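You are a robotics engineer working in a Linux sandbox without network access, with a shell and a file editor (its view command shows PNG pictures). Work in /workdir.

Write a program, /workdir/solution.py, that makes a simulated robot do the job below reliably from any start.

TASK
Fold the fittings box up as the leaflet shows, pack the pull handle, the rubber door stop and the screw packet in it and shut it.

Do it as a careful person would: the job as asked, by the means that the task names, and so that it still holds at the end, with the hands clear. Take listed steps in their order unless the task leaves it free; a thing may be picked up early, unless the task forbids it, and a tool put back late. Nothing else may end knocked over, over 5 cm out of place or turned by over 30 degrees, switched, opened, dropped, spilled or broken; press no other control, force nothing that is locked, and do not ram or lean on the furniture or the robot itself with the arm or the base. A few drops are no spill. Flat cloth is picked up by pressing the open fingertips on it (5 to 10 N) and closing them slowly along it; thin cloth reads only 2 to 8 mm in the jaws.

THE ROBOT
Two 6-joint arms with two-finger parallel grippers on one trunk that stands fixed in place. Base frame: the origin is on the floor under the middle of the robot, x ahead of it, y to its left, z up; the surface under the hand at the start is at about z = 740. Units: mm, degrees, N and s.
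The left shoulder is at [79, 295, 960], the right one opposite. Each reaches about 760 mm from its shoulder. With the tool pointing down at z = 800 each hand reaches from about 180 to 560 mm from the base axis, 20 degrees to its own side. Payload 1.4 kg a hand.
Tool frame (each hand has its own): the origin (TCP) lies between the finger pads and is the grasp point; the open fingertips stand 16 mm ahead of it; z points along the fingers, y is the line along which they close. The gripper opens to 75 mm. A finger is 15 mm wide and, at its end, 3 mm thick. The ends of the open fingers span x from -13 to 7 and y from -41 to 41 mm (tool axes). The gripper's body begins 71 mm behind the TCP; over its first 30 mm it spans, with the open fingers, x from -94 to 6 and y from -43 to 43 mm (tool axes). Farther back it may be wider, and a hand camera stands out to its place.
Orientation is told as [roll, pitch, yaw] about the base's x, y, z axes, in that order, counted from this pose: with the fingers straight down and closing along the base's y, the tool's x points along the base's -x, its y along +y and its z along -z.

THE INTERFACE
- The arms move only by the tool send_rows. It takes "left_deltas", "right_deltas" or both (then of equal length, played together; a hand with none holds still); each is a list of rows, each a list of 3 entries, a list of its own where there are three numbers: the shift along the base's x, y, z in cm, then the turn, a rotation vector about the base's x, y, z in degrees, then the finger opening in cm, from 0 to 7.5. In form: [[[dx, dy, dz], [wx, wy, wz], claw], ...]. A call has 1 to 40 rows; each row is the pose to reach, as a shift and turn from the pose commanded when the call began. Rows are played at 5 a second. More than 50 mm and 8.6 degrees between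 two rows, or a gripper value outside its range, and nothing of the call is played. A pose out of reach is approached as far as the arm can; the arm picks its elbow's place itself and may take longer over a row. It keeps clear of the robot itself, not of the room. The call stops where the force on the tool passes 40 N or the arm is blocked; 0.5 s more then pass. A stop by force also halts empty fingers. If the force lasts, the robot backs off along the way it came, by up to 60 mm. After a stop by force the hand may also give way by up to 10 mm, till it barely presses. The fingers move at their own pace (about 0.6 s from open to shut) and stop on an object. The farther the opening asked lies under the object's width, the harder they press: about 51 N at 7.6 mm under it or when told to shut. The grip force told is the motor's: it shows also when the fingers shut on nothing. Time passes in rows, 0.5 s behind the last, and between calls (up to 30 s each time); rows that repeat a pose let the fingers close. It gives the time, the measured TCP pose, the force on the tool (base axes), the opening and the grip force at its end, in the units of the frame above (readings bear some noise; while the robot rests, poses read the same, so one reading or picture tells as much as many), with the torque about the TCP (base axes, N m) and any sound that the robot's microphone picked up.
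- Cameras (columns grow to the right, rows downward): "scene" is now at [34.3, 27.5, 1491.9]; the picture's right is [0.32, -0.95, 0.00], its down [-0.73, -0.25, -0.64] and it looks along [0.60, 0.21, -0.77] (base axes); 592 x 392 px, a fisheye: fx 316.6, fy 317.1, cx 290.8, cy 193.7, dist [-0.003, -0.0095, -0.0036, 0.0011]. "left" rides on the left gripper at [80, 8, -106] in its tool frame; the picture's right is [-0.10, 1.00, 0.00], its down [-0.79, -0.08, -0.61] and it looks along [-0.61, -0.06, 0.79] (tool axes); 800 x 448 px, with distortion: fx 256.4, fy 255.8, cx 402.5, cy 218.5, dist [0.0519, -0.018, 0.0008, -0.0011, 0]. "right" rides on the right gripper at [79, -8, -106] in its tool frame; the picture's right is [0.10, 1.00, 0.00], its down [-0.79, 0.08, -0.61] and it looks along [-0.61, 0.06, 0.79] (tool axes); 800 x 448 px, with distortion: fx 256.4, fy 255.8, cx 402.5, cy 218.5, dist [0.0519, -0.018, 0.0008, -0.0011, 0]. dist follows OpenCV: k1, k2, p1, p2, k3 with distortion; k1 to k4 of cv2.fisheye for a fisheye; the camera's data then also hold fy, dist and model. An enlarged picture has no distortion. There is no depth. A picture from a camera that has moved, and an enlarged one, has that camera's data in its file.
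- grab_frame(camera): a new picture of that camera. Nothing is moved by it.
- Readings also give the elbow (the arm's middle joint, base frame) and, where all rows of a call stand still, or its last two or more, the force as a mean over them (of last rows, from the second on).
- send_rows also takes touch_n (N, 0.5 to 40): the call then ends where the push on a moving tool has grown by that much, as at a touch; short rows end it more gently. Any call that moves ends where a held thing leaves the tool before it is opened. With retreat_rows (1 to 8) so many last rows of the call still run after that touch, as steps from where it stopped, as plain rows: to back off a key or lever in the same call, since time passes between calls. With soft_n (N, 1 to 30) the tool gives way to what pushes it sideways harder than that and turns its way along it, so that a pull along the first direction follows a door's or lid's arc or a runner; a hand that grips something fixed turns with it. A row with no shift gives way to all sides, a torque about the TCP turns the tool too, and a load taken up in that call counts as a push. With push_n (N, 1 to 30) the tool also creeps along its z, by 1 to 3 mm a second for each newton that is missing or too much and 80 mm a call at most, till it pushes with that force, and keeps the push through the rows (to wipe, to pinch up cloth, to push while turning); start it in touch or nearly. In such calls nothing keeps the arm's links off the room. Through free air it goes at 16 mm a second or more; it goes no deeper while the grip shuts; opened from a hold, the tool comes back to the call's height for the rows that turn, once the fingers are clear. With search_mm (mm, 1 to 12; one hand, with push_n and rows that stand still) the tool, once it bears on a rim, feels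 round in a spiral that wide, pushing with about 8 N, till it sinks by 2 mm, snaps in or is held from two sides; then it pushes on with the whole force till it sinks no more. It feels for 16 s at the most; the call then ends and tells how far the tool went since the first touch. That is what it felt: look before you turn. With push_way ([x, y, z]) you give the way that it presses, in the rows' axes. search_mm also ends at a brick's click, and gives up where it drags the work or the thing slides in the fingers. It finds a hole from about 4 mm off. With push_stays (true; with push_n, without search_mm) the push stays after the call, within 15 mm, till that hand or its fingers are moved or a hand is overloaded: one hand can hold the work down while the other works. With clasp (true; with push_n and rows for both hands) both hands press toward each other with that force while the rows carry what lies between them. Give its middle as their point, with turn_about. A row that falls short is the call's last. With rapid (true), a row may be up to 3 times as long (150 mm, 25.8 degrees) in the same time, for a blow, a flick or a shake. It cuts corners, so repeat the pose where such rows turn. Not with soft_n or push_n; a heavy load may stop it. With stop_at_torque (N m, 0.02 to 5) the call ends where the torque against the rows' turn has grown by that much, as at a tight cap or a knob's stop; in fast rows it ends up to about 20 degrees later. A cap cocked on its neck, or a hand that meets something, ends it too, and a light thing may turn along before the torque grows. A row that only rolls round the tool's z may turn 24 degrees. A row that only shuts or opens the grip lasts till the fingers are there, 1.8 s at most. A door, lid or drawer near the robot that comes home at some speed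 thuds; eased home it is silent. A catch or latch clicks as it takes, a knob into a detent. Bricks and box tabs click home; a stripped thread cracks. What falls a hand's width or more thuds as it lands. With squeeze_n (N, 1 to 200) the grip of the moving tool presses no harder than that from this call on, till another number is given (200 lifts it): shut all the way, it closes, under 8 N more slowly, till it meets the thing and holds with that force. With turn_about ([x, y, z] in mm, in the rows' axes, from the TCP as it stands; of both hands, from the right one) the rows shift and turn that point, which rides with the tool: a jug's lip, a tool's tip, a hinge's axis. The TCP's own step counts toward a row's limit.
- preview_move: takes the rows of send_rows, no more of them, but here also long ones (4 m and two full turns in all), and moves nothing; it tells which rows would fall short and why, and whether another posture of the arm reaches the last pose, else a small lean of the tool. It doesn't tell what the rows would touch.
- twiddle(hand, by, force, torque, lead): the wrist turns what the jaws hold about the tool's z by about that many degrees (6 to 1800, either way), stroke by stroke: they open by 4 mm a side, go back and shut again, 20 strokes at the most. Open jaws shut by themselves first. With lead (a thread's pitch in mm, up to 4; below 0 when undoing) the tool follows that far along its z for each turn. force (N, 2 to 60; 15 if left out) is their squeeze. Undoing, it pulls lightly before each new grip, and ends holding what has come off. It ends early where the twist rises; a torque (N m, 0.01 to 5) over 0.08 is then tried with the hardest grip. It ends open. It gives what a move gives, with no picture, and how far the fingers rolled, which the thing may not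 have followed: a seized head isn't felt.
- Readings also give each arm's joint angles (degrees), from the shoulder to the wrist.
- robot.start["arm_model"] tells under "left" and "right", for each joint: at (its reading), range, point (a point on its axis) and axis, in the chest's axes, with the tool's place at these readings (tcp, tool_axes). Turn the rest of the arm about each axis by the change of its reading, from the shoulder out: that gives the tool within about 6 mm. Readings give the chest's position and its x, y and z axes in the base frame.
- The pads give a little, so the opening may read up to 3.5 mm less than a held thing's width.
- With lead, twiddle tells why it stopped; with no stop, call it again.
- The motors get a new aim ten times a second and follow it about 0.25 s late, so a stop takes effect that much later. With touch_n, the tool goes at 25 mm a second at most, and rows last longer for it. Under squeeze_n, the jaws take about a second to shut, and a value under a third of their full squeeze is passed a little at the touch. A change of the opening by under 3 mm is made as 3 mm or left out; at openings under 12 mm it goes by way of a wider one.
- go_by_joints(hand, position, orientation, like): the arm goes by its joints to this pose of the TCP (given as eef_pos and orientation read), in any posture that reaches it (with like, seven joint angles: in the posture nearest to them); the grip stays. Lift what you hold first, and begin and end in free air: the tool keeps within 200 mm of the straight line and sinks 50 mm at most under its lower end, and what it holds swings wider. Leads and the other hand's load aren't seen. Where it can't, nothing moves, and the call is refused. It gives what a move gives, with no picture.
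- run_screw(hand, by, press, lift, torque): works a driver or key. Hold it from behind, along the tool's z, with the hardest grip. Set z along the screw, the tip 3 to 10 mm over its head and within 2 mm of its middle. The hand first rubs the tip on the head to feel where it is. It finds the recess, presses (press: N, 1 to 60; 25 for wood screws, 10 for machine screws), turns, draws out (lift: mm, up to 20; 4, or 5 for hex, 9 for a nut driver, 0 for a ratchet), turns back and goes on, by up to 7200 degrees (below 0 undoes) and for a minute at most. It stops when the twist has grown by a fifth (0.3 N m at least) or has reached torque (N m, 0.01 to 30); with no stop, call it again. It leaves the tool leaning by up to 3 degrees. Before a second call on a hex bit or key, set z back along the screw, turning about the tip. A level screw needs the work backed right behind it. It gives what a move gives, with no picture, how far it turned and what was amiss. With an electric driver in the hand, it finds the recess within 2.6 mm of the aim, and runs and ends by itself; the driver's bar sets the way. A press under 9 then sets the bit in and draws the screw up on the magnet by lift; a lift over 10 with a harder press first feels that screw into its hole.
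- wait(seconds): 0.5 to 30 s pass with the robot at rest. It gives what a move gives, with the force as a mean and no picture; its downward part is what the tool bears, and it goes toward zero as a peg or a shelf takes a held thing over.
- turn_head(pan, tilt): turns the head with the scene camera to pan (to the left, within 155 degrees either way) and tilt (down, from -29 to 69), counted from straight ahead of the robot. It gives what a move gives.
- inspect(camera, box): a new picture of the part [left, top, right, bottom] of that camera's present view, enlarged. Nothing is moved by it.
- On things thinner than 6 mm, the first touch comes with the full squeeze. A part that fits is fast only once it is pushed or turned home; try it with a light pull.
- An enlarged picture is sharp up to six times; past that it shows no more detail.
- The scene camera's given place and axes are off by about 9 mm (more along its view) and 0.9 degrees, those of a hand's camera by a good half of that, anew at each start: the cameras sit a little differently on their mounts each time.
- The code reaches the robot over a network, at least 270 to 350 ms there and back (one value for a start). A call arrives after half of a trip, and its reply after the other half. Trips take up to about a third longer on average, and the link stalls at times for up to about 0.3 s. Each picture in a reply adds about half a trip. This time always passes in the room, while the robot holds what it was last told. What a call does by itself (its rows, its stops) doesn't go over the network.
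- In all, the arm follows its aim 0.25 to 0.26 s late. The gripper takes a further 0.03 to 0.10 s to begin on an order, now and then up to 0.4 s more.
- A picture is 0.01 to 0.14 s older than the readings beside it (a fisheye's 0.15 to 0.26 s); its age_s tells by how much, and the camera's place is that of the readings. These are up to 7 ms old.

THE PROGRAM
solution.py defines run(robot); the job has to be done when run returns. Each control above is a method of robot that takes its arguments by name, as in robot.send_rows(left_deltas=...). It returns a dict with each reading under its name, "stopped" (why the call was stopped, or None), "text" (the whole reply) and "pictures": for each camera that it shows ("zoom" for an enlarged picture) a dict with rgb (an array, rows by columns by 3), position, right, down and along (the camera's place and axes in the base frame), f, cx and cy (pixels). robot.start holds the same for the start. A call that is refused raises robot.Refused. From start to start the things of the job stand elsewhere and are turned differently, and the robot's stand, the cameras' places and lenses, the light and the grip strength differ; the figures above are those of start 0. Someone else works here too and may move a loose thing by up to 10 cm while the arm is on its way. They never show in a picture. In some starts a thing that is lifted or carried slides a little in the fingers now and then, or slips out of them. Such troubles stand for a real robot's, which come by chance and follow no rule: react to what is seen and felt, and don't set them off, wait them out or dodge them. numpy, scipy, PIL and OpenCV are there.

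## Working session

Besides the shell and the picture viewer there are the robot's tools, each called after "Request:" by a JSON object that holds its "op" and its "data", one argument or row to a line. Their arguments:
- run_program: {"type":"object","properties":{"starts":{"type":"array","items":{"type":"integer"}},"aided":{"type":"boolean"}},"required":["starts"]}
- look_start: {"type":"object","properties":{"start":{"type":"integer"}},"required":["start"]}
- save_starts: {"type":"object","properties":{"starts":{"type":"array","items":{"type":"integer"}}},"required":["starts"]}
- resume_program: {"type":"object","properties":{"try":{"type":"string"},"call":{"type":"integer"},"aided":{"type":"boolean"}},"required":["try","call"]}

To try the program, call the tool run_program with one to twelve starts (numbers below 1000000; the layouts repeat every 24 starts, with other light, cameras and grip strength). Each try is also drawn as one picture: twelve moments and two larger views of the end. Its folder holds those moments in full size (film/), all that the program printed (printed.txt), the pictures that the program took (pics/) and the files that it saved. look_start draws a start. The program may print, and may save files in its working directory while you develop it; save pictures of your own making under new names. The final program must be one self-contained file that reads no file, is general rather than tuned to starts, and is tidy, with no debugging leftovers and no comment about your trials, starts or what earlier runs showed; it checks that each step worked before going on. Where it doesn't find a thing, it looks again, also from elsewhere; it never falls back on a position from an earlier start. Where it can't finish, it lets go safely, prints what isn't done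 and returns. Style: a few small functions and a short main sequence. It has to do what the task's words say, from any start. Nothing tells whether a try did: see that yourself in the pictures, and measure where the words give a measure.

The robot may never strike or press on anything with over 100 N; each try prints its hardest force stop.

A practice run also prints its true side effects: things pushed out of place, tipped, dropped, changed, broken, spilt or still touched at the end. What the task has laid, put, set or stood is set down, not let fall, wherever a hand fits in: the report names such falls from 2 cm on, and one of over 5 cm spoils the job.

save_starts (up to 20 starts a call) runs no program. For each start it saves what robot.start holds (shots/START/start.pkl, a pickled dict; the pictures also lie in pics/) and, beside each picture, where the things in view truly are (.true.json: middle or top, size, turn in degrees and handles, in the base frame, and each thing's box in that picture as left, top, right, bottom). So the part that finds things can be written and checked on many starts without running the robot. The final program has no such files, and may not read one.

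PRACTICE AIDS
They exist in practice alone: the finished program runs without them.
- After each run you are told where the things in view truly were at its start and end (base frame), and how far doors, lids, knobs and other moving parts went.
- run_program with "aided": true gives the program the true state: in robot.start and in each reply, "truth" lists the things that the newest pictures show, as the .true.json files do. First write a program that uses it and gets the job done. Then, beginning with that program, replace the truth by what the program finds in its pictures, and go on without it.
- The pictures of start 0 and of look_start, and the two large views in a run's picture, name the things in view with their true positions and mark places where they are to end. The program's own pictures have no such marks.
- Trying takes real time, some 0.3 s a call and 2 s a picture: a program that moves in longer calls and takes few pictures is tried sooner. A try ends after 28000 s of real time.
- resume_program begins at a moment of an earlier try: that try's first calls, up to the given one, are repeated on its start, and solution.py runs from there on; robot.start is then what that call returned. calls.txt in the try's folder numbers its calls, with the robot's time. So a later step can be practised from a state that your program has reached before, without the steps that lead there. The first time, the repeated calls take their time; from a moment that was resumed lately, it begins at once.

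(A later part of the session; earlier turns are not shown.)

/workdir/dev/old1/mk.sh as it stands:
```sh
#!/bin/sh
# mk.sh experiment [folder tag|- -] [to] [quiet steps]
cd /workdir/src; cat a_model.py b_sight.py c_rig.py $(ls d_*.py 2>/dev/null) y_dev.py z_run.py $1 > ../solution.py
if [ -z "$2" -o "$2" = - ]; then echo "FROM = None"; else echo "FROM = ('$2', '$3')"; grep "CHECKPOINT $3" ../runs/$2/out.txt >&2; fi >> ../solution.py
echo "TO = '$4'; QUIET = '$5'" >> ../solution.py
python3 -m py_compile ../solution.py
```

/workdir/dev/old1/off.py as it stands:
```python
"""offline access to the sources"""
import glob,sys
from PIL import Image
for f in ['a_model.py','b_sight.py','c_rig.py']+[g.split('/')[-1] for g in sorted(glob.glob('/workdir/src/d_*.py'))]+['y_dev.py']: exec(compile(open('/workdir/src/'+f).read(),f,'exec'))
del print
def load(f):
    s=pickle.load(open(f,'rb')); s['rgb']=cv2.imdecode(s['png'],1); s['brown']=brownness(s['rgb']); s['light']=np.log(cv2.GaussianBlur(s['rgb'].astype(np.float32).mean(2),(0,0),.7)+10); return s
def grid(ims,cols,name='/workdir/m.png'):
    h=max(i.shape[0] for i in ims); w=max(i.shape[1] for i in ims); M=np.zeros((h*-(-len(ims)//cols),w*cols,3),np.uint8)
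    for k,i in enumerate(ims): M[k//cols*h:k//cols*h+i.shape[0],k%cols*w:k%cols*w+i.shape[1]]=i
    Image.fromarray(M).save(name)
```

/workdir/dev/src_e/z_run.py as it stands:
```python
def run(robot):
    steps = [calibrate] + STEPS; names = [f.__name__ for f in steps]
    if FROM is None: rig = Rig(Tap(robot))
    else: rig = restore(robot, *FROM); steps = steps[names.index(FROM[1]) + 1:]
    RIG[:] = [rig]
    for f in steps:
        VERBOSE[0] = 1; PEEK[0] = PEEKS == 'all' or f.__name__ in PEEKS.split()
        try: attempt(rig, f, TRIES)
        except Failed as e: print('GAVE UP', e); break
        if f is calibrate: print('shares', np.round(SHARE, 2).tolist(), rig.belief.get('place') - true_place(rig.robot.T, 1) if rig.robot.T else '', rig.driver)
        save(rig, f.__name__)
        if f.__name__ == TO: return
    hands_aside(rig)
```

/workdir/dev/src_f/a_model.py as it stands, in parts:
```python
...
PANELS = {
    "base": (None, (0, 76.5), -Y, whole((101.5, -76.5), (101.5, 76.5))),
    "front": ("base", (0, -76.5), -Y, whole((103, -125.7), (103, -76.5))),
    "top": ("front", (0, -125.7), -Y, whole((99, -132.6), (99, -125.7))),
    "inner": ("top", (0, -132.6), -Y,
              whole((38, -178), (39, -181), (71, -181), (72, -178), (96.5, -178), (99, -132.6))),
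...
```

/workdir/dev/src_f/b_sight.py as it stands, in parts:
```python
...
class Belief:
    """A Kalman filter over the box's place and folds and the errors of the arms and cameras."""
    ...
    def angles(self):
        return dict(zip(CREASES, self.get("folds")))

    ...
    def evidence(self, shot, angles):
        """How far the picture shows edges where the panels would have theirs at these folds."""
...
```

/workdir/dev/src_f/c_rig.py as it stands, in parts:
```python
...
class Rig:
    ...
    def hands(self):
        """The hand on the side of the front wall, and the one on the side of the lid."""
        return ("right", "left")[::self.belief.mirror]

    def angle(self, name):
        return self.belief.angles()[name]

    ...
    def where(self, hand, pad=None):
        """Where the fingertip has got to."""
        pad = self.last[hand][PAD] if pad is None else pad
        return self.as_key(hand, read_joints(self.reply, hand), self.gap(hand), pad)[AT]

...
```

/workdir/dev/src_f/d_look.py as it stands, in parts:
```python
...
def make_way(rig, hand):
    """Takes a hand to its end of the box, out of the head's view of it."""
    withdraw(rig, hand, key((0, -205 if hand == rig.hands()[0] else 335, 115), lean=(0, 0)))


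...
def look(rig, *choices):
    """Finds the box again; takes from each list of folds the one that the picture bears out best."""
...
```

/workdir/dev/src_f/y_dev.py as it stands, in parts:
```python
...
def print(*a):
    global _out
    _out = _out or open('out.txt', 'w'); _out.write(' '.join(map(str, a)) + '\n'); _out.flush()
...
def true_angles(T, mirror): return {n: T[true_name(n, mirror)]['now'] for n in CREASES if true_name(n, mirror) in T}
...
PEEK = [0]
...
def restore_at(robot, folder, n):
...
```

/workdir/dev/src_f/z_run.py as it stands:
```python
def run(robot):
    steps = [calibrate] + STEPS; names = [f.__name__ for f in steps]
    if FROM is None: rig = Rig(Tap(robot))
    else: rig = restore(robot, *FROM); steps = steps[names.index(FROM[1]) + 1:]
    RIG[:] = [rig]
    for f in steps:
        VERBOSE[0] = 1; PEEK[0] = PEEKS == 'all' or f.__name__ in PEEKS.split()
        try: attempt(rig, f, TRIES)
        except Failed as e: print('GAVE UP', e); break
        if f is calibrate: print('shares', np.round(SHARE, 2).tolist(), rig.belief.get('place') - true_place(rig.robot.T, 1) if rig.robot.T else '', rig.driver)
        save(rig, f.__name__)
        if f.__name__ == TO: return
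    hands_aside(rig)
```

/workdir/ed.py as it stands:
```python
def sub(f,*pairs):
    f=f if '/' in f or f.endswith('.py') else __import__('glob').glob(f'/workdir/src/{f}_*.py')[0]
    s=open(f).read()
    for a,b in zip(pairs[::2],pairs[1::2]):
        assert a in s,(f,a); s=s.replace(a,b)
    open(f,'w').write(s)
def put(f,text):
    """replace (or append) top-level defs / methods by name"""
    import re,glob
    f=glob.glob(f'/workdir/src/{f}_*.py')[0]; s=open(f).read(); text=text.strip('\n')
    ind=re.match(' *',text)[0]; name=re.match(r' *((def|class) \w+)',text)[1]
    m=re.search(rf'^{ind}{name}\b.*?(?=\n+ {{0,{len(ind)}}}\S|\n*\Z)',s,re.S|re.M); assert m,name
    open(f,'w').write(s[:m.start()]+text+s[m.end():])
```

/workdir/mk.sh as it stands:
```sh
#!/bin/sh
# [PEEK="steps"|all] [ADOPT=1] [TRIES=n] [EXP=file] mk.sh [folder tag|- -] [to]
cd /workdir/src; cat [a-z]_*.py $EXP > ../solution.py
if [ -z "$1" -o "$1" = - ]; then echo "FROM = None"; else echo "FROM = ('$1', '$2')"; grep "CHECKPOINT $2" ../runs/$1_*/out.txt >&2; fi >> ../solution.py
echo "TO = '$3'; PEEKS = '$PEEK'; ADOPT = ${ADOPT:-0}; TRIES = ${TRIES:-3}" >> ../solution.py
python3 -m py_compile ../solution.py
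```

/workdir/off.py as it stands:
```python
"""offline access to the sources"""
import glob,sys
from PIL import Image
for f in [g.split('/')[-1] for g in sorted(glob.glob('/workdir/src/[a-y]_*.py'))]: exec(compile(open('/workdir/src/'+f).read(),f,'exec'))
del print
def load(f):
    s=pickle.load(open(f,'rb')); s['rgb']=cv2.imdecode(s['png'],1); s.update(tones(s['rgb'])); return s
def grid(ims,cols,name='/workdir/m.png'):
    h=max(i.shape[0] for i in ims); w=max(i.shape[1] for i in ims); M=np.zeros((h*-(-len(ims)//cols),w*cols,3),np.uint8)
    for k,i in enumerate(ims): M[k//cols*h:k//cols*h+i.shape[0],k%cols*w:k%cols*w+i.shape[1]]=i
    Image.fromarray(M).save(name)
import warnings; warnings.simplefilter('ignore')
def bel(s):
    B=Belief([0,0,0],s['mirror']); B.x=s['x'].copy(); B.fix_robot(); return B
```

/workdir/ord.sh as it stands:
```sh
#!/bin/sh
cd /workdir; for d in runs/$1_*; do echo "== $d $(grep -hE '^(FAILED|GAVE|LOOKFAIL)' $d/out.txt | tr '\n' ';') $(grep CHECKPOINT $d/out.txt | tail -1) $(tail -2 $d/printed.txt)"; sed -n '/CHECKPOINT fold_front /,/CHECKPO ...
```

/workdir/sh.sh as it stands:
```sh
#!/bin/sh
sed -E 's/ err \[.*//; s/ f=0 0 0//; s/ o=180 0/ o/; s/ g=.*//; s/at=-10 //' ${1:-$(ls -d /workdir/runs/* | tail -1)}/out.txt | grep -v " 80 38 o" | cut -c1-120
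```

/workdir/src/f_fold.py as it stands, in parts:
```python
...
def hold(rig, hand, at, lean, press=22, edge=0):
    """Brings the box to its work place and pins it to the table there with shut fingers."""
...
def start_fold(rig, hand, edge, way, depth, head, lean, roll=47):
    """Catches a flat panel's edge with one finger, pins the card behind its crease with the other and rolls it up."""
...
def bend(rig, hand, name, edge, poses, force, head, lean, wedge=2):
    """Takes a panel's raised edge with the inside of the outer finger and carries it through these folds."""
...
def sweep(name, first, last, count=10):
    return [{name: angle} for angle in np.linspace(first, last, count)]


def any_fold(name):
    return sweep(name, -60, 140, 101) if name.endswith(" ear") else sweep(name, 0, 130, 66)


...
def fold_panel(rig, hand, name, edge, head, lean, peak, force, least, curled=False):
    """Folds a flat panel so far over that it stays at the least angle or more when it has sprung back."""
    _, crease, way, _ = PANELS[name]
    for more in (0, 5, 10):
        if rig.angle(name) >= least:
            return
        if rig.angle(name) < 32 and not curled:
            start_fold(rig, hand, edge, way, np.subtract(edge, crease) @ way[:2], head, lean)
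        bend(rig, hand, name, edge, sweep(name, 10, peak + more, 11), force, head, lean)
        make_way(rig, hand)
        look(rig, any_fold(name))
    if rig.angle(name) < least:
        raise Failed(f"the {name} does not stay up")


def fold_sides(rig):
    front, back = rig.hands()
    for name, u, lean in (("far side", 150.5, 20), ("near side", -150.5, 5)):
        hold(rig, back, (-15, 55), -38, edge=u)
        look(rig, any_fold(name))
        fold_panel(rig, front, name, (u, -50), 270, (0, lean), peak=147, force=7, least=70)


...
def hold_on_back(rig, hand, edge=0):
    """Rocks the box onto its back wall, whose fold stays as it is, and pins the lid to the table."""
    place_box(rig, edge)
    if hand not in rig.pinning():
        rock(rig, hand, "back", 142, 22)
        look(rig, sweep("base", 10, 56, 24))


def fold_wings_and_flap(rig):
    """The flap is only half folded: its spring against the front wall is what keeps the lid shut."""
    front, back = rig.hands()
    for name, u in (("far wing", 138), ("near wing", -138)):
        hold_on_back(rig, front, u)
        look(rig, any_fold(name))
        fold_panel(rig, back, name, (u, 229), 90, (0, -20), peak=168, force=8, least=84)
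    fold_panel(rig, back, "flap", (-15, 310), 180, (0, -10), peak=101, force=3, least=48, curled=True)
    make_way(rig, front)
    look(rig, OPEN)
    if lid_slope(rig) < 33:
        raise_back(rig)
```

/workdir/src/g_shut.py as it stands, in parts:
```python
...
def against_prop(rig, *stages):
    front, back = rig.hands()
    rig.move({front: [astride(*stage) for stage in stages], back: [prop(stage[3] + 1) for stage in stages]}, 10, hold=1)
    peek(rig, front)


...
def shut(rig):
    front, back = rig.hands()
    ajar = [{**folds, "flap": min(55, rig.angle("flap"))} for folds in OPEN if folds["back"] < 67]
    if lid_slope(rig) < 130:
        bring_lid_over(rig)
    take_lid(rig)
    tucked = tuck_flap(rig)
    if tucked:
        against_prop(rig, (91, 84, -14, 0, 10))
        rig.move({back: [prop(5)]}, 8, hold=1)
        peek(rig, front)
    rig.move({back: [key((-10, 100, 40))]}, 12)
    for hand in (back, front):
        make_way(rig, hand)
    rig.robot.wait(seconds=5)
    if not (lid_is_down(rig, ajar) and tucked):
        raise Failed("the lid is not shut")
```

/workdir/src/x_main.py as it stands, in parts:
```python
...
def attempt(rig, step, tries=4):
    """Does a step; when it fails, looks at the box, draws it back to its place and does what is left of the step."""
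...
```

Request:
{"op": "resume_program", "data": {
  "try": "105_start319",
  "call": 389,
  "aided": true
}}

```text
start 319: the program ran to its end; ended at 1068 s after 34 calls; force stops 0; side effects: none; picture: runs/110_start319/film.png
truly, at the start (base frame, mm): fittings box middle [442.0, -135.0, 741.0], turned 19.0 degrees; pull handle middle [642.0, 202.0, 750.0], turned 2.0 degrees; fittings box inside top [441.0, -134.0, 743.0], turned 19.0 degrees; rubber door stop middle [462.0, 342.0, 750.0], turned -117.0 degrees; screw packet middle [674.0, -352.0, 750.0], turned -164.0 degrees; fittings box left side middle [322.0, -176.0, 741.0], turned to 0.0 degrees (shut 90.0, open 0.0); fittings box left back ear middle [290.0, -81.0, 741.0], turned to 0.0 degrees (shut 90.0, open 0.0); fittings box left front ear middle [356.0, -273.0, 741.0], turned to -0.0 degrees (shut 90.0, open 0.0); hanger screw middle [470.0, 453.0, 762.0], turned 0.0 degrees; hanger screw middle [470.0, 478.0, 762.0], turned 0.0 degrees; hanger screw middle [470.0, 503.0, 762.0], turned 0.0 degrees; hanger screw middle [470.0, 528.0, 762.0], turned 0.0 degrees; screw block middle [470.0, 490.0, 750.0], turned -90.0 degrees; hub cap middle [400.0, 605.0, 745.0], turned 0.0 degrees; fittings box back wall middle [409.0, -40.0, 741.0], turned to -0.0 degrees (shut 90.0, open 0.0); electric cross screwdriver middle [584.0, 470.0, 899.0], turned -90.0 degrees
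truly, at the end (base frame, mm): fittings box middle [394.0, -90.0, 741.0], turned 0.0 degrees; pull handle middle [391.0, -47.0, 753.0], turned 0.0 degrees; fittings box inside top [394.0, -89.0, 743.0], turned 0.0 degrees; rubber door stop middle [336.0, -101.0, 753.0], turned -110.0 degrees; screw packet middle [411.0, -111.0, 753.0], turned 179.0 degrees; hub cap middle [400.0, 605.0, 745.0], turned 0.0 degrees; hanger screw middle [470.0, 478.0, 762.0], turned 0.0 degrees; hanger screw middle [470.0, 453.0, 762.0], turned 0.0 degrees; hanger screw middle [470.0, 503.0, 762.0], turned 0.0 degrees; hanger screw middle [470.0, 528.0, 762.0], turned 0.0 degrees; screw block middle [470.0, 490.0, 750.0], turned -90.0 degrees; hub cap middle [400.0, 660.0, 745.0], turned 0.0 degrees; electric cross screwdriver middle [584.0, 470.0, 899.0], turned -90.0 degrees; way bar (green end pushed in: it drives in; red: o middle [579.0, 470.0, 848.0], slid to 5.0 (shut -5.0, open 5.0); nylon wheel middle [400.0, 730.0, 745.0], turned -90.0 degrees; fittings box wall top middle [394.0, -164.0, 791.0], turned to 88.2 degrees (shut 90.0, open 0.0)
truly, parts that move: fittings box left side turns from 90 (shut) to 0 (open) degrees: 0 at the start, 0 to 89.7 on the way, 89.7 at the end; fittings box left back ear turns from 90 (shut) to 0 (open) degrees: 0 at the start, 0 to 90.7 on the way, 89.6 at the end; fittings box left front ear turns from 90 (shut) to 0 (open) degrees: -0 at the start, -0 to 89.6 on the way, 89.6 at the end; fittings box back wall turns from 90 (shut) to 0 (open) degrees: -0 at the start, -0 to 90.5 on the way, 87.6 at the end; way bar (green end pushed in: it drives in; red: o slides from -5 (shut) to 5 (open) mm: 5 at the start, 5 to 5 on the way, 5 at the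 end; fittings box lid flap turns from 90 (shut) to 0 (open) degrees: 48.2 at the start, 48.2 to 103.7 on the way, 84.7 at the end; fittings box wall top turns from 90 (shut) to 0 (open) degrees: 88.2 at the start, 88.2 to 88.2 on the way, 88.2 at the end; fittings box inner wall turns from 90 (shut) to 0 (open) degrees: 91 at the start, 90.9 to 91 on the way, 91 at the end
```

```bash
cd /workdir; ./sh.sh | sed -n '11,40p'; cat > /tmp/exp.py <<'P'
def run(robot):
    rig = restore_at(robot, '105', 423); PEEK[0] = 1
    try: attempt(rig, shut, 2)
    except Failed as e: print('GAVE UP', e)
P
EXP=/tmp/exp.py ./mk.sh
```

```text
   T 401 lid=62 nfe=90 
402 r -1 100 o -10 d=0 -2 -2 f=0 0 -2 F=-5 -4 -1
   T 403  
404 r 14 91 o -5 d=-1 -2 -4 f=0 3 -4 F=-4 0 -1
   T 405 back=88 lid=68 flap=73 
CLOSE 406 21
406 r 20 85 o -3 d=0 3 -1 f=0 7 -5 F=-1 5 -4
   T 407 back=85 lid=71 flap=99 
CLOSE 408 25
408 r 13 68 o 7 d=-1 5 0 f=0 7 -4 F=-4 4 -1
   T 409 lid=82 flap=104 fbe=89 
410 r -4 69 o 4 d=1 3 1 f=0 0 -2 F=0 -1 1
   T 411 back=88 flap=94 y=-90 
412 r -7 56 o -12 d=0 2 -6 f=0 0 -6 F=4 2 -4
   T 413 lid=94 flap=86 
414 r -8 52 o -13 d=1 4 -3 f=0 0 -10 F=4 3 -9
   T 415  
   T 417  
418 l 100 40 o -60 d=-1 0 0 F=-3 2 4
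419 l at=0 335 115 o 0 d=-2 0 0 F=3 1 1
420 r at=0 -205 115 o 0 d=0 0 0 F=5 -1 0
   T 422  | saw back=85 lid=95 flap=88(85) fit 0.86
CHECKPOINT shut 422 t=1054
DRIVER 423 send_rows [584, 470, 899, -90, 0]
423 l at=-179 561 250 o 0 d=1 1 0 F=2 2 2
423 r at=-177 -379 250 o 0 d=-1 -3 1 F=1 -2 2
```

Request:
{"op": "resume_program", "data": {
  "try": "105_start319",
  "call": 423,
  "aided": true
}}

```text
start 319: the program ran to its end; ended at 1237 s after 68 calls; force stops 0; side effects: none; picture: runs/111_start319/film.png
truly, at the start (base frame, mm): fittings box middle [442.0, -135.0, 741.0], turned 19.0 degrees; pull handle middle [642.0, 202.0, 750.0], turned 2.0 degrees; fittings box inside top [441.0, -134.0, 743.0], turned 19.0 degrees; rubber door stop middle [462.0, 342.0, 750.0], turned -117.0 degrees; screw packet middle [674.0, -352.0, 750.0], turned -164.0 degrees; fittings box left side middle [322.0, -176.0, 741.0], turned to 0.0 degrees (shut 90.0, open 0.0); fittings box left back ear middle [290.0, -81.0, 741.0], turned to 0.0 degrees (shut 90.0, open 0.0); fittings box left front ear middle [356.0, -273.0, 741.0], turned to -0.0 degrees (shut 90.0, open 0.0); hanger screw middle [470.0, 453.0, 762.0], turned 0.0 degrees; hanger screw middle [470.0, 478.0, 762.0], turned 0.0 degrees; hanger screw middle [470.0, 503.0, 762.0], turned 0.0 degrees; hanger screw middle [470.0, 528.0, 762.0], turned 0.0 degrees; screw block middle [470.0, 490.0, 750.0], turned -90.0 degrees; hub cap middle [400.0, 605.0, 745.0], turned 0.0 degrees; fittings box back wall middle [409.0, -40.0, 741.0], turned to -0.0 degrees (shut 90.0, open 0.0); electric cross screwdriver middle [584.0, 470.0, 899.0], turned -90.0 degrees
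truly, at the end (base frame, mm): fittings box middle [393.0, -92.0, 741.0], turned 0.0 degrees; pull handle middle [390.0, -47.0, 753.0], turned -1.0 degrees; fittings box inside top [393.0, -91.0, 743.0], turned 0.0 degrees; rubber door stop middle [335.0, -102.0, 753.0], turned -111.0 degrees; screw packet middle [410.0, -112.0, 753.0], turned 179.0 degrees; fittings box wall top middle [393.0, -166.0, 791.0], turned to 88.2 degrees (shut 90.0, open 0.0); fittings box front wall middle [393.0, -169.0, 766.0], turned to 89.4 degrees (shut 90.0, open 0.0); fittings box inner wall middle [393.0, -162.0, 767.0], turned to 91.0 degrees (shut 90.0, open 0.0); fittings box lid middle [394.0, -1.0, 849.0], turned to 53.9 degrees (shut 90.0, open 0.0); hanger screw middle [470.0, 453.0, 762.0], turned 0.0 degrees; fittings box back wall middle [394.0, 0.0, 760.0], turned to 49.8 degrees (shut 90.0, open 0.0); hanger screw middle [470.0, 478.0, 762.0], turned 0.0 degrees; fittings box lid flap middle [394.0, -29.0, 934.0], turned to 21.4 degrees (shut 90.0, open 0.0); fittings box right lid wing middle [490.0, -20.0, 847.0], turned to 93.1 degrees (shut 90.0, open 0.0); fittings box right side middle [495.0, -93.0, 766.0], turned to 89.1 degrees (shut 90.0, open 0.0); fittings box left lid wing middle [298.0, -19.0, 847.0], turned to 92.7 degrees (shut 90.0, open 0.0)
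truly, parts that move: fittings box left side turns from 90 (shut) to 0 (open) degrees: 0 at the start, 0 to 89.1 on the way, 89.1 at the end; fittings box left back ear turns from 90 (shut) to 0 (open) degrees: 0 at the start, 0 to 90.1 on the way, 89.4 at the end; fittings box left front ear turns from 90 (shut) to 0 (open) degrees: -0 at the start, -0 to 89.6 on the way, 89.6 at the end; fittings box back wall turns from 90 (shut) to 0 (open) degrees: -0 at the start, -0 to 90.5 on the way, 49.8 at the end; way bar (green end pushed in: it drives in; red: o slides from -5 (shut) to 5 (open) mm: 5 at the start, 5 to 5 on the way, 5 at the end; fittings box lid flap turns from 90 (shut) to 0 (open) degrees: 48.2 at the start, 3.1 to 86.4 on the way, 21.4 at the end; fittings box wall top turns from 90 (shut) to 0 (open) degrees: 88.2 at the start, 88.2 to 88.2 on the way, 88.2 at the end; fittings box inner wall turns from 90 (shut) to 0 (open) degrees: 91 at the start, 91 to 91 on the way, 91 at the end
```

```bash
cd /workdir; ./sh.sh
```

```text
424 r at=0 -60 63 o=92 0 48 d=-1 1 -1 F=1 1 -3
425 r at=0 -60 52 o=92 0 48 d=0 -1 2 f=0 0 -12 F=0 0 -17
   T 426 front=90 top=88 inner=91 back=49 lid=52 fs=89 fbe=89 fw=96 ns=89 nbe=88 nw=95 x=394 y=-89 | saw  fit 1.00
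427 l at=-65 300 65 o -52 d=1 0 -1 F=0 1 -2
428 l 7 99 o -52 d=-2 0 -7 f=0 0 -2 F=-1 0 -3
   T 429 back=84 lid=68 flap=26 
430 r at=-30 -105 70 o=92 0 40 d=0 -1 0 F=-2 -1 2
431 r -22 143 o 20 d=2 0 -1 F=4 1 0
432 r -28 114 o 15 d=-2 -5 -5 f=0 -1 -1 F=0 -1 -2
433 l 100 38 o -60 d=-1 -1 -1 F=0 -1 -2
   T 435 lid=70 nfe=90 y=-91 
436 r -1 100 o -10 d=1 -3 -4 f=0 0 -2 F=-4 -2 0
   T 437 flap=34 
438 r 14 91 o -5 d=2 6 -4 f=0 3 -4 F=-3 -1 -1
   T 439 back=86 lid=78 
440 r 20 85 o -3 d=1 1 -4 f=0 7 -5 F=0 4 -4
   T 441 lid=80 
442 r 13 68 o 7 d=1 3 2 f=0 7 -4 F=-3 4 -3
   T 443 lid=90 flap=22 nbe=89 
444 r -4 69 o 4 d=0 -6 -3 f=0 0 -2 F=0 -1 2
   T 445 lid=86 flap=27 
446 r -7 56 o -12 d=0 -2 1 f=0 0 -6 F=4 2 -7
   T 447 lid=90 flap=17 
448 r -8 52 o -13 d=1 -1 3 f=0 0 -10 F=3 3 -13
   T 449 flap=4 
   T 451  
452 l 100 40 o -60 d=0 -1 0 F=-4 1 4
453 l at=0 335 115 o 0 d=-1 0 1 F=1 0 1
454 r at=0 -205 115 o 0 d=0 0 0 F=6 -1 0
   T 456 back=50 lid=54 flap=21 | saw back=57(50) lid=42(54) flap=46(21) fit 0.99
FAILED 456 the lid is not shut 
DRIVER 457 send_rows [584, 470, 899, -90, 0]
457 l at=-182 560 250 o 0 d=1 1 -1 F=2 3 3
457 r at=-174 -380 250 o 0 d=0 -3 0 F=3 -3 2
   T 458  | saw  fit 1.00
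459 r at=0 -60 63 o=92 0 48 d=0 1 0 F=0 1 -1
460 r at=0 -60 52 o=92 0 48 d=-1 -1 2 f=0 0 -12 F=-2 1 -17
   T 461 nbe=88 | saw  fit 1.00
462 l at=-65 300 65 o -52 d=-2 -1 -1 F=0 0 -2
463 l 7 99 o -52 d=-1 2 -9 f=0 0 -2 F=-1 0 -3
   T 464 back=84 lid=69 fw=93 nw=93 
465 r at=-30 -105 70 o=92 0 40 d=0 -1 0 F=-3 -1 3
466 r -22 143 o 20 d=1 0 0 F=4 2 1
467 r -28 114 o 15 d=0 -6 -5 f=0 -1 -1 F=1 0 -2
468 l 100 38 o -60 d=-1 0 0 F=0 0 -2
   T 470 y=-93 
471 r -1 100 o -10 d=1 -3 -4 f=0 0 -2 F=-4 -2 -1
   T 472 lid=71 flap=28 
473 r 14 91 o -5 d=3 6 -3 f=0 3 -4 F=-4 -2 -1
   T 474 back=86 lid=78 
CLOSE 475 24
475 r 20 85 o -3 d=1 1 -4 f=0 7 -5 F=-1 4 -4
   T 476 lid=80 
477 r 13 68 o 7 d=1 3 1 f=0 7 -4 F=-5 3 -3
   T 478 lid=90 flap=18 nbe=89 
479 r -4 69 o 4 d=0 -6 -2 f=0 0 -2 F=1 0 2
   T 480 lid=87 flap=22 
481 r -7 56 o -12 d=0 -2 0 f=0 0 -6 F=3 2 -7
   T 482 lid=91 flap=13 
483 r -8 52 o -13 d=1 -1 2 f=0 0 -10 F=4 4 -13
   T 484 flap=3 
   T 486  
487 l 100 40 o -60 d=0 0 0 F=-5 2 4
488 l at=0 335 115 o 0 d=0 1 1 F=1 0 2
489 r at=0 -205 115 o 0 d=0 -1 0 F=4 -1 1
   T 491 back=50 lid=54 flap=21 | saw back=57(50) lid=42(54) flap=46(21) fit 1.00
FAILED 491 the lid is not shut 
GAVE UP the lid is not shut
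```

```bash
cd /workdir && python3 - <<'P'
from ed import *
put('g','''
def tuck_flap(rig, further):
    """Bends the flap in till it lies along the finger, and lowers it behind the front wall; tells if it went in.

    A flap that lands on the wall's top is lifted off it and pushed harder."""
    front, _ = rig.hands()
    against_prop(rig, (60, 118, 20, 0, 1.2), (59, 103 + further, 10, 0.5, 1.5), (59, 92 + further, 21 + further, 1.5, 1.7))
    against_prop(rig, (59, 75, 26 + further, 5, 2))
    for bent in ((61, 66, 26 + further, 8, 1), (64, 66, 32, 7.5, -3), (62, 62, 37, 11, -5), (62, 60, 40, 13, -6)):
        against_prop(rig, bent)
        against_prop(rig, (77, 66, 20, bent[3], 2.5))
        if rig.where(front)[2] < 71:
            break
    against_prop(rig, (78, 72, 19, 0, 2), (79, 82, 15, 0, 2))
    against_prop(rig, (88, 84, -10, 0, 6))
    return rig.where(front)[2] < 54
''')
sub('g','tucked = tuck_flap(rig)','tucked = any(tuck_flap(rig, further) for further in (0, 5))')
P
cat > /tmp/exp.py <<'P'
def run(robot):
    rig = restore_at(robot, '105', 412); PEEK[0] = 1
    print(tuck_flap(rig, 5))
P
EXP=/tmp/exp.py ./mk.sh
```

```text
(no output)
```

Request:
{"op": "resume_program", "data": {
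  "try": "105_start319",
  "call": 412,
  "aided": true
}}

```text
start 319: the program ran to its end; ended at 1064 s after 12 calls; force stops 0; side effects: fit box lid is still touched; picture: runs/112_start319/film.png
truly, at the start (base frame, mm): fittings box middle [442.0, -135.0, 741.0], turned 19.0 degrees; pull handle middle [642.0, 202.0, 750.0], turned 2.0 degrees; fittings box inside top [441.0, -134.0, 743.0], turned 19.0 degrees; rubber door stop middle [462.0, 342.0, 750.0], turned -117.0 degrees; screw packet middle [674.0, -352.0, 750.0], turned -164.0 degrees; fittings box left side middle [322.0, -176.0, 741.0], turned to 0.0 degrees (shut 90.0, open 0.0); fittings box left back ear middle [290.0, -81.0, 741.0], turned to 0.0 degrees (shut 90.0, open 0.0); fittings box left front ear middle [356.0, -273.0, 741.0], turned to -0.0 degrees (shut 90.0, open 0.0); hanger screw middle [470.0, 453.0, 762.0], turned 0.0 degrees; hanger screw middle [470.0, 478.0, 762.0], turned 0.0 degrees; hanger screw middle [470.0, 503.0, 762.0], turned 0.0 degrees; hanger screw middle [470.0, 528.0, 762.0], turned 0.0 degrees; screw block middle [470.0, 490.0, 750.0], turned -90.0 degrees; hub cap middle [400.0, 605.0, 745.0], turned 0.0 degrees; fittings box back wall middle [409.0, -40.0, 741.0], turned to -0.0 degrees (shut 90.0, open 0.0); electric cross screwdriver middle [584.0, 470.0, 899.0], turned -90.0 degrees
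truly, at the end (base frame, mm): fittings box middle [395.0, -91.0, 741.0], turned 0.0 degrees; pull handle middle [392.0, -47.0, 753.0], turned 0.0 degrees; fittings box inside top [395.0, -89.0, 743.0], turned 0.0 degrees; rubber door stop middle [337.0, -101.0, 753.0], turned -110.0 degrees; screw packet middle [412.0, -111.0, 753.0], turned 179.0 degrees; fittings box back wall middle [395.0, -14.0, 766.0], turned to 88.2 degrees (shut 90.0, open 0.0); fittings box wall top middle [395.0, -165.0, 791.0], turned to 88.2 degrees (shut 90.0, open 0.0); fittings box lid middle [395.0, -85.0, 787.0], turned to 94.5 degrees (shut 90.0, open 0.0); fittings box inner wall middle [395.0, -161.0, 767.0], turned to 91.0 degrees (shut 90.0, open 0.0); fittings box lid flap middle [395.0, -157.0, 764.0], turned to 85.3 degrees (shut 90.0, open 0.0); fittings box front wall middle [395.0, -168.0, 766.0], turned to 89.4 degrees (shut 90.0, open 0.0); fittings box left back ear middle [321.0, -18.0, 766.0], turned to 90.3 degrees (shut 90.0, open 0.0); fittings box right back ear middle [469.0, -18.0, 766.0], turned to 90.3 degrees (shut 90.0, open 0.0); fittings box left lid wing middle [299.0, -87.0, 768.0], turned to 94.2 degrees (shut 90.0, open 0.0); fittings box left side middle [293.0, -92.0, 766.0], turned to 89.7 degrees (shut 90.0, open 0.0); fittings box right lid wing middle [490.0, -86.0, 768.0], turned to 95.8 degrees (shut 90.0, open 0.0)
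truly, parts that move: fittings box left side turns from 90 (shut) to 0 (open) degrees: 0 at the start, 0 to 89.7 on the way, 89.7 at the end; fittings box left back ear turns from 90 (shut) to 0 (open) degrees: 0 at the start, 0 to 90.3 on the way, 90.3 at the end; fittings box left front ear turns from 90 (shut) to 0 (open) degrees: -0 at the start, -0 to 89.6 on the way, 89.6 at the end; fittings box back wall turns from 90 (shut) to 0 (open) degrees: -0 at the start, -0 to 90.5 on the way, 88.2 at the end; way bar (green end pushed in: it drives in; red: o slides from -5 (shut) to 5 (open) mm: 5 at the start, 5 to 5 on the way, 5 at the end; fittings box lid flap turns from 90 (shut) to 0 (open) degrees: 48.2 at the start, 31 to 102.2 on the way, 85.3 at the end; fittings box wall top turns from 90 (shut) to 0 (open) degrees: 88.2 at the start, 88.2 to 88.2 on the way, 88.2 at the end; fittings box inner wall turns from 90 (shut) to 0 (open) degrees: 91 at the start, 91 to 91 on the way, 91 at the end
```

```bash
cd /workdir; ./sh.sh
```

```text
413 r -5 103 o -5 d=0 -2 -4 f=0 0 -2 F=-4 -3 0
   T 414 front=89 top=88 inner=91 back=85 lid=69 flap=44 fbe=90 fw=96 nfe=90 nbe=89 nw=95 x=394 y=-89 
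415 r 14 91 o 0 d=-1 -4 -9 f=0 3 -4 F=-1 4 -3
   T 416 lid=74 flap=72 
CLOSE 417 24
417 r 20 85 o 2 d=-2 -1 -8 f=0 7 -5 F=-1 4 -2
   T 418 lid=76 flap=98 ns=89 
419 r 13 68 o 7 d=-3 5 0 f=0 7 -4 F=-4 3 -3
   T 420 lid=82 flap=102 
421 r -4 69 o 4 d=2 1 1 f=0 0 -2 F=0 -2 1
   T 422 flap=92 y=-91 
423 r -7 56 o -12 d=0 2 -6 f=0 0 -6 F=5 3 -2
   T 424 back=88 lid=94 flap=85 
True
```

```bash
cd /workdir && cat > t12.py <<'P'
from off import *
from multiprocessing import Pool
def one(d):
    out=[]
    try: f=open(d+'/looks.pkl','rb')
    except: return out
    while 1:
        try: n,ch=pickle.load(f)
        except EOFError: break
        try: s=load(f'{d}/shots/{n:03d}.pkl')
        except: continue
        B=Belief([0,0,0],s['mirror'])
        if len(s['x'])<len(B.x): s['x']=np.insert(s['x'],3,0)
        B=bel(s); A=true_angles(s['T'],s['mirror']); names=[k for c in ch for k in c[0]]; a=B.angles()
        todo=[k for k in names if k.endswith(('side','wing')) and 'front' not in names]
        todo+=[PANELS[k][0] for k in names if k.endswith(' ear') and len(names)==1]
        if not names and a['near side']==0 and min(s['gaps'].values())<2: todo+=['near side']+['far side']*int(a['far side']==0)
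        if 'base' in names: todo+=['far wing','near wing']
        if 'far wing' in names and a['base']>8: todo+=['near wing']
        for k in todo:
            if k in A:
                e=[B.evidence(s,x) for x in any_fold(k)]
                out.append((d[5:],n,k,round(A[k]),2*int(np.argmax(e)),2*int(np.argmax(e[:53]))))
    return out
if __name__=='__main__':
    D=[d for d in sorted(glob.glob('runs/*')) if d[5:8] in ('077','078','079','083','085','088','102','105')]
    R=sum(Pool(4).map(one,D),[])
    print(len(R),[r for r in R if abs(r[3]-r[4])>7])
P
timeout 550 python3 t12.py
```

```text
508 [('078_start12', 60, 'far side', 0, 8, 8), ('078_start13', 60, 'near side', 0, 8, 8), ('079_start15', 77, 'near side', 0, 8, 8), ('079_start16', 70, 'near side', 76, 68, 68), ('079_start16', 79, 'near side', 60, 50, 50), ('083_start112', 93, 'near side', 72, 64, 64), ('085_start112', 93, 'near side', 76, 68, 68), ('085_start112', 102, 'near side', 72, 64, 64), ('088_start247', 65, 'near side', 0, 8, 8), ('102_start2', 40, 'near side', 0, 78, 78), ('102_start2', 236, 'far wing', -1, 36, 36), ('102_start2', 236, 'near wing', 0, 10, 10), ('102_start289', 231, 'far wing', 0, 8, 8), ('102_start290', 42, 'near side', 0, 78, 78), ('102_start292', 212, 'far wing', 0, 8, 8), ('102_start293', 95, 'near side', 0, 8, 8), ('102_start293', 224, 'far wing', 0, 12, 12), ('102_start293', 224, 'near wing', 0, 8, 8), ('102_start293', 242, 'near wing', 0, 8, 8), ('105_start312', 290, 'far wing', 0, 70, 70), ('105_start312', 290, 'near wing', 0, 8, 8), ('105_start312', 313, 'near wing', 0, 8, 8), ('105_start314', 271, 'far wing', 0, 10, 10), ('105_start314', 271, 'near wing', 0, 10, 10), ('105_start314', 308, 'near wing', 0, 8, 8), ('105_start319', 252, 'far wing', 0, 8, 8), ('105_start319', 252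, 'near wing', 0, 8, 8), ('105_start320', 308, 'far wing', 0, 10, 10)]
```

```bash
cd /workdir && python3 - <<'P'
from ed import *
sub('f','''        hold(rig, back, (-15, 55), -38, edge=u)
        look(rig, any_fold(name))
''','''        hold(rig, back, (-15, 55), -38, edge=u)
''','''        hold_on_back(rig, front, u)
        look(rig, any_fold(name))
''','''        hold_on_back(rig, front, u)
''','''        if rig.angle(name) < 32 and not curled:
            start_fold(rig, hand, edge, way, np.subtract(edge, crease) @ way[:2], head, lean)
        bend(rig, hand, name, edge, sweep(name, 10, peak + more, 11), force, head, lean)
        make_way(rig, hand)
        look(rig, any_fold(name))
''','''        try:
            if rig.angle(name) < 32 and not curled:
                start_fold(rig, hand, edge, way, np.subtract(edge, crease) @ way[:2], head, lean)
            bend(rig, hand, name, edge, sweep(name, 10, peak + more, 11), force, head, lean)
        finally:
            make_way(rig, hand)
            look(rig, any_fold(name))
''')
P
./ord.sh 105; PEEK="shut" ./mk.sh
```

```text
== runs/105_start312 FAILED 235 the front wall's tabs are not in their slots ; CHECKPOINT shut 443 t=1063 
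@ fold_front 263 t=605;266 top=88 inner=92 |fit 1.00;280 back=16 flap=24 |back=18 lid=-3 1.00;286 back=37 flap=21 x=389 |back=36 lid=0 1.00;@ raise_back 287 t=676;290 back=32 y=-84 tilt=32 |base=32 1.00;299 fw=104 ;301 fw=118 ;303 fw=135 ;305 fw=148 ;307 fw=172 ;309 fw=168 ;310  ;313 fw=96 |fw=94 0.95;322 nw=100 ;324 nw=118 ;326 nw=140 ;328 nw=163 ;330 nw=168 ;331  ;334 nw=94 |nw=94 0.97;338 flap=103 ;341 flap=53 |flap=48(53) 0.99;346 y=-91 tilt=0 |back=27 lid=9(-0) 0.99;@ fold_wings_and_flap 346 t=792;
== runs/105_start314  CHECKPOINT shut 449 t=1149 
@ fold_front 230 t=562;233 top=88 inner=91 |fit 0.99;251 back=15 flap=28 |back=21(15) lid=-6 1.00;257 back=37 |back=42(37) lid=-6 1.00;@ raise_back 258 t=645;263 x=360 y=88 yaw=1 |fit 1.00;268 x=348 |fit 1.00;271 back=31 y=77 tilt=31 |base=30 1.00;284 fw=99 ;286 fw=116 ;288 fw=121 ;290 fw=152 ;292 fw=170 ;293  ;296 fw=93 |fw=94 0.96;305 x=381 y=84 yaw=-1 tilt=0 |fit 1.00;308 y=72 tilt=31 |base=30 1.00;321 nw=102 ;323 nw=114 ;325 nw=135 ;327 nw=157 ;329 nw=170 ;330  ;333 nw=94 |nw=92 1.00;337 flap=93 ;340 flap=47 |flap=48 1.00;345 y=84 tilt=0 |back=39 lid=-9(0) 1.00;348 back=33 |fit 1.00;351 back=62 lid=3 ;353 back=90 lid=10 fbe=90 ;356 back=41 fbe=88 |back=45(41) lid=-6 1.00;@ fold_wings_and_flap 357 t=902;
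== runs/105_start319 FAILED 421 the lid is not shut ;FAILED 455 the lid is not shut ;FAILED 499 the lid is not shut ;GAVE UP the lid is not shut; CHECKPOINT pack 389 t=971 
@ fold_front 219 t=528;224 top=88 inner=91 x=393 y=-88 |fit 1.00;227  |fit 1.00;242 back=16 flap=25 |back=15 lid=0 1.00;248 back=37 flap=23 |back=39 lid=-3 1.00;@ raise_back 249 t=620;252 back=32 y=-76 tilt=31 |base=30 1.00;261 fw=110 ;263 fw=143 ;265 fw=168 ;267 fw=172 ;268  ;271 fw=97 |fw=98 0.89;280 nw=105 ;282 nw=122 ;284 nw=144 ;286 nw=166 ;288 nw=168 ;289  ;292 nw=95 |nw=94 1.00;296 flap=96 ;299 flap=48 |flap=46 1.00;304 y=-88 tilt=0 |back=36 lid=-3(0) 1.00;@ fold_wings_and_flap 304 t=735;
== runs/105_start320 FAILED 225 the front wall's tabs are not in their slots ;FAILED 253 the front wall's tabs are not in their slots ; CHECKPOINT shut 464 t=1133 
@ fold_front 281 t=654;284 top=88 inner=91 |fit 0.99;298 back=16 flap=25 |back=12(16) lid=6 0.97;304 back=37 flap=23 |back=36 lid=0 0.97;@ raise_back 305 t=727;308 back=31 y=-86 tilt=31 |base=32 1.00;321 fw=109 x=408 ;323 fw=134 ;325 fw=161 ;327 fw=172 ;328  ;331 fw=96 |fw=98 0.96;340 nw=104 ;342 nw=120 ;344 nw=138 ;346 nw=159 ;348 nw=171 ;349  ;352 nw=95 |nw=94 0.99;356 flap=91 ;359 flap=46 |flap=42(46) 0.99;364 y=-94 tilt=0 |back=33 lid=0 0.96;367 back=33 |fit 0.97;370 back=61 lid=3 ;372 back=90 lid=8 fbe=90 nbe=90 ;375 back=40 fbe=88 nbe=88 |back=39 lid=3 0.97;@ fold_wings_and_flap 376 t=891;
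```

```bash
cd /workdir && ls && cat mk.sh final.sh && wc -l src/*.py solution.py
```

```text
__pycache__
cal.py
cal2.py
cal3.py
clr.py
coll.py
dev
dry.py
dry2.py
dry3.py
dstep.py
e.py
ed.py
ends.py
final.sh
findtest.py
fit2.py
fitv.py
forces.py
fr.py
last.sh
lay.py
lf.py
lf2.py
m.png
m0.png
m1.png
miss.py
mk.sh
mont.py
mq.py
mv.py
off.py
ord.sh
pics
plan.py
poses.py
q.py
runs
sd.py
seg.sh
sh.py
sh.sh
shots
solution.py
src
start0
sum.sh
summ.py
t1.py
t10.py
t11.py
t12.py
t2.py
t3.py
t4.py
t5.py
t6.py
t7.py
t8.py
t9.py
tips.py
v.py
zs.py
#!/bin/sh
# [PEEK="steps"|all] [ADOPT=1] [TRIES=n] [EXP=file] mk.sh [folder tag|- -] [to]
cd /workdir/src; cat [a-z]_*.py $EXP > ../solution.py
if [ -z "$1" -o "$1" = - ]; then echo "FROM = None"; else echo "FROM = ('$1', '$2')"; grep "CHECKPOINT $2" ../runs/$1_*/out.txt >&2; fi >> ../solution.py
echo "TO = '$3'; PEEKS = '$PEEK'; ADOPT = ${ADOPT:-0}; TRIES = ${TRIES:-3}" >> ../solution.py
python3 -m py_compile ../solution.py
#!/bin/sh
cd /workdir; python3 - <<'P'
import glob,re
parts=[open(f).read().strip('\n') for f in sorted(glob.glob('src/[a-x]_*.py'))]
s='\n\n\n'.join(parts)+'\n'
s=re.sub(r'^ *peek\(.*\)\n','',s,flags=re.M)
open('solution.py','w').write(s)
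P
python3 -m py_compile solution.py; wc -l solution.py; grep -n "peek\|print(\|open(\|truth" solution.py
   253 src/a_model.py
   351 src/b_sight.py
   217 src/c_rig.py
   203 src/d_look.py
   246 src/e_things.py
   366 src/f_fold.py
    97 src/g_shut.py
    36 src/x_main.py
   146 src/y_dev.py
    13 src/z_run.py
  1930 solution.py
  3858 total
```

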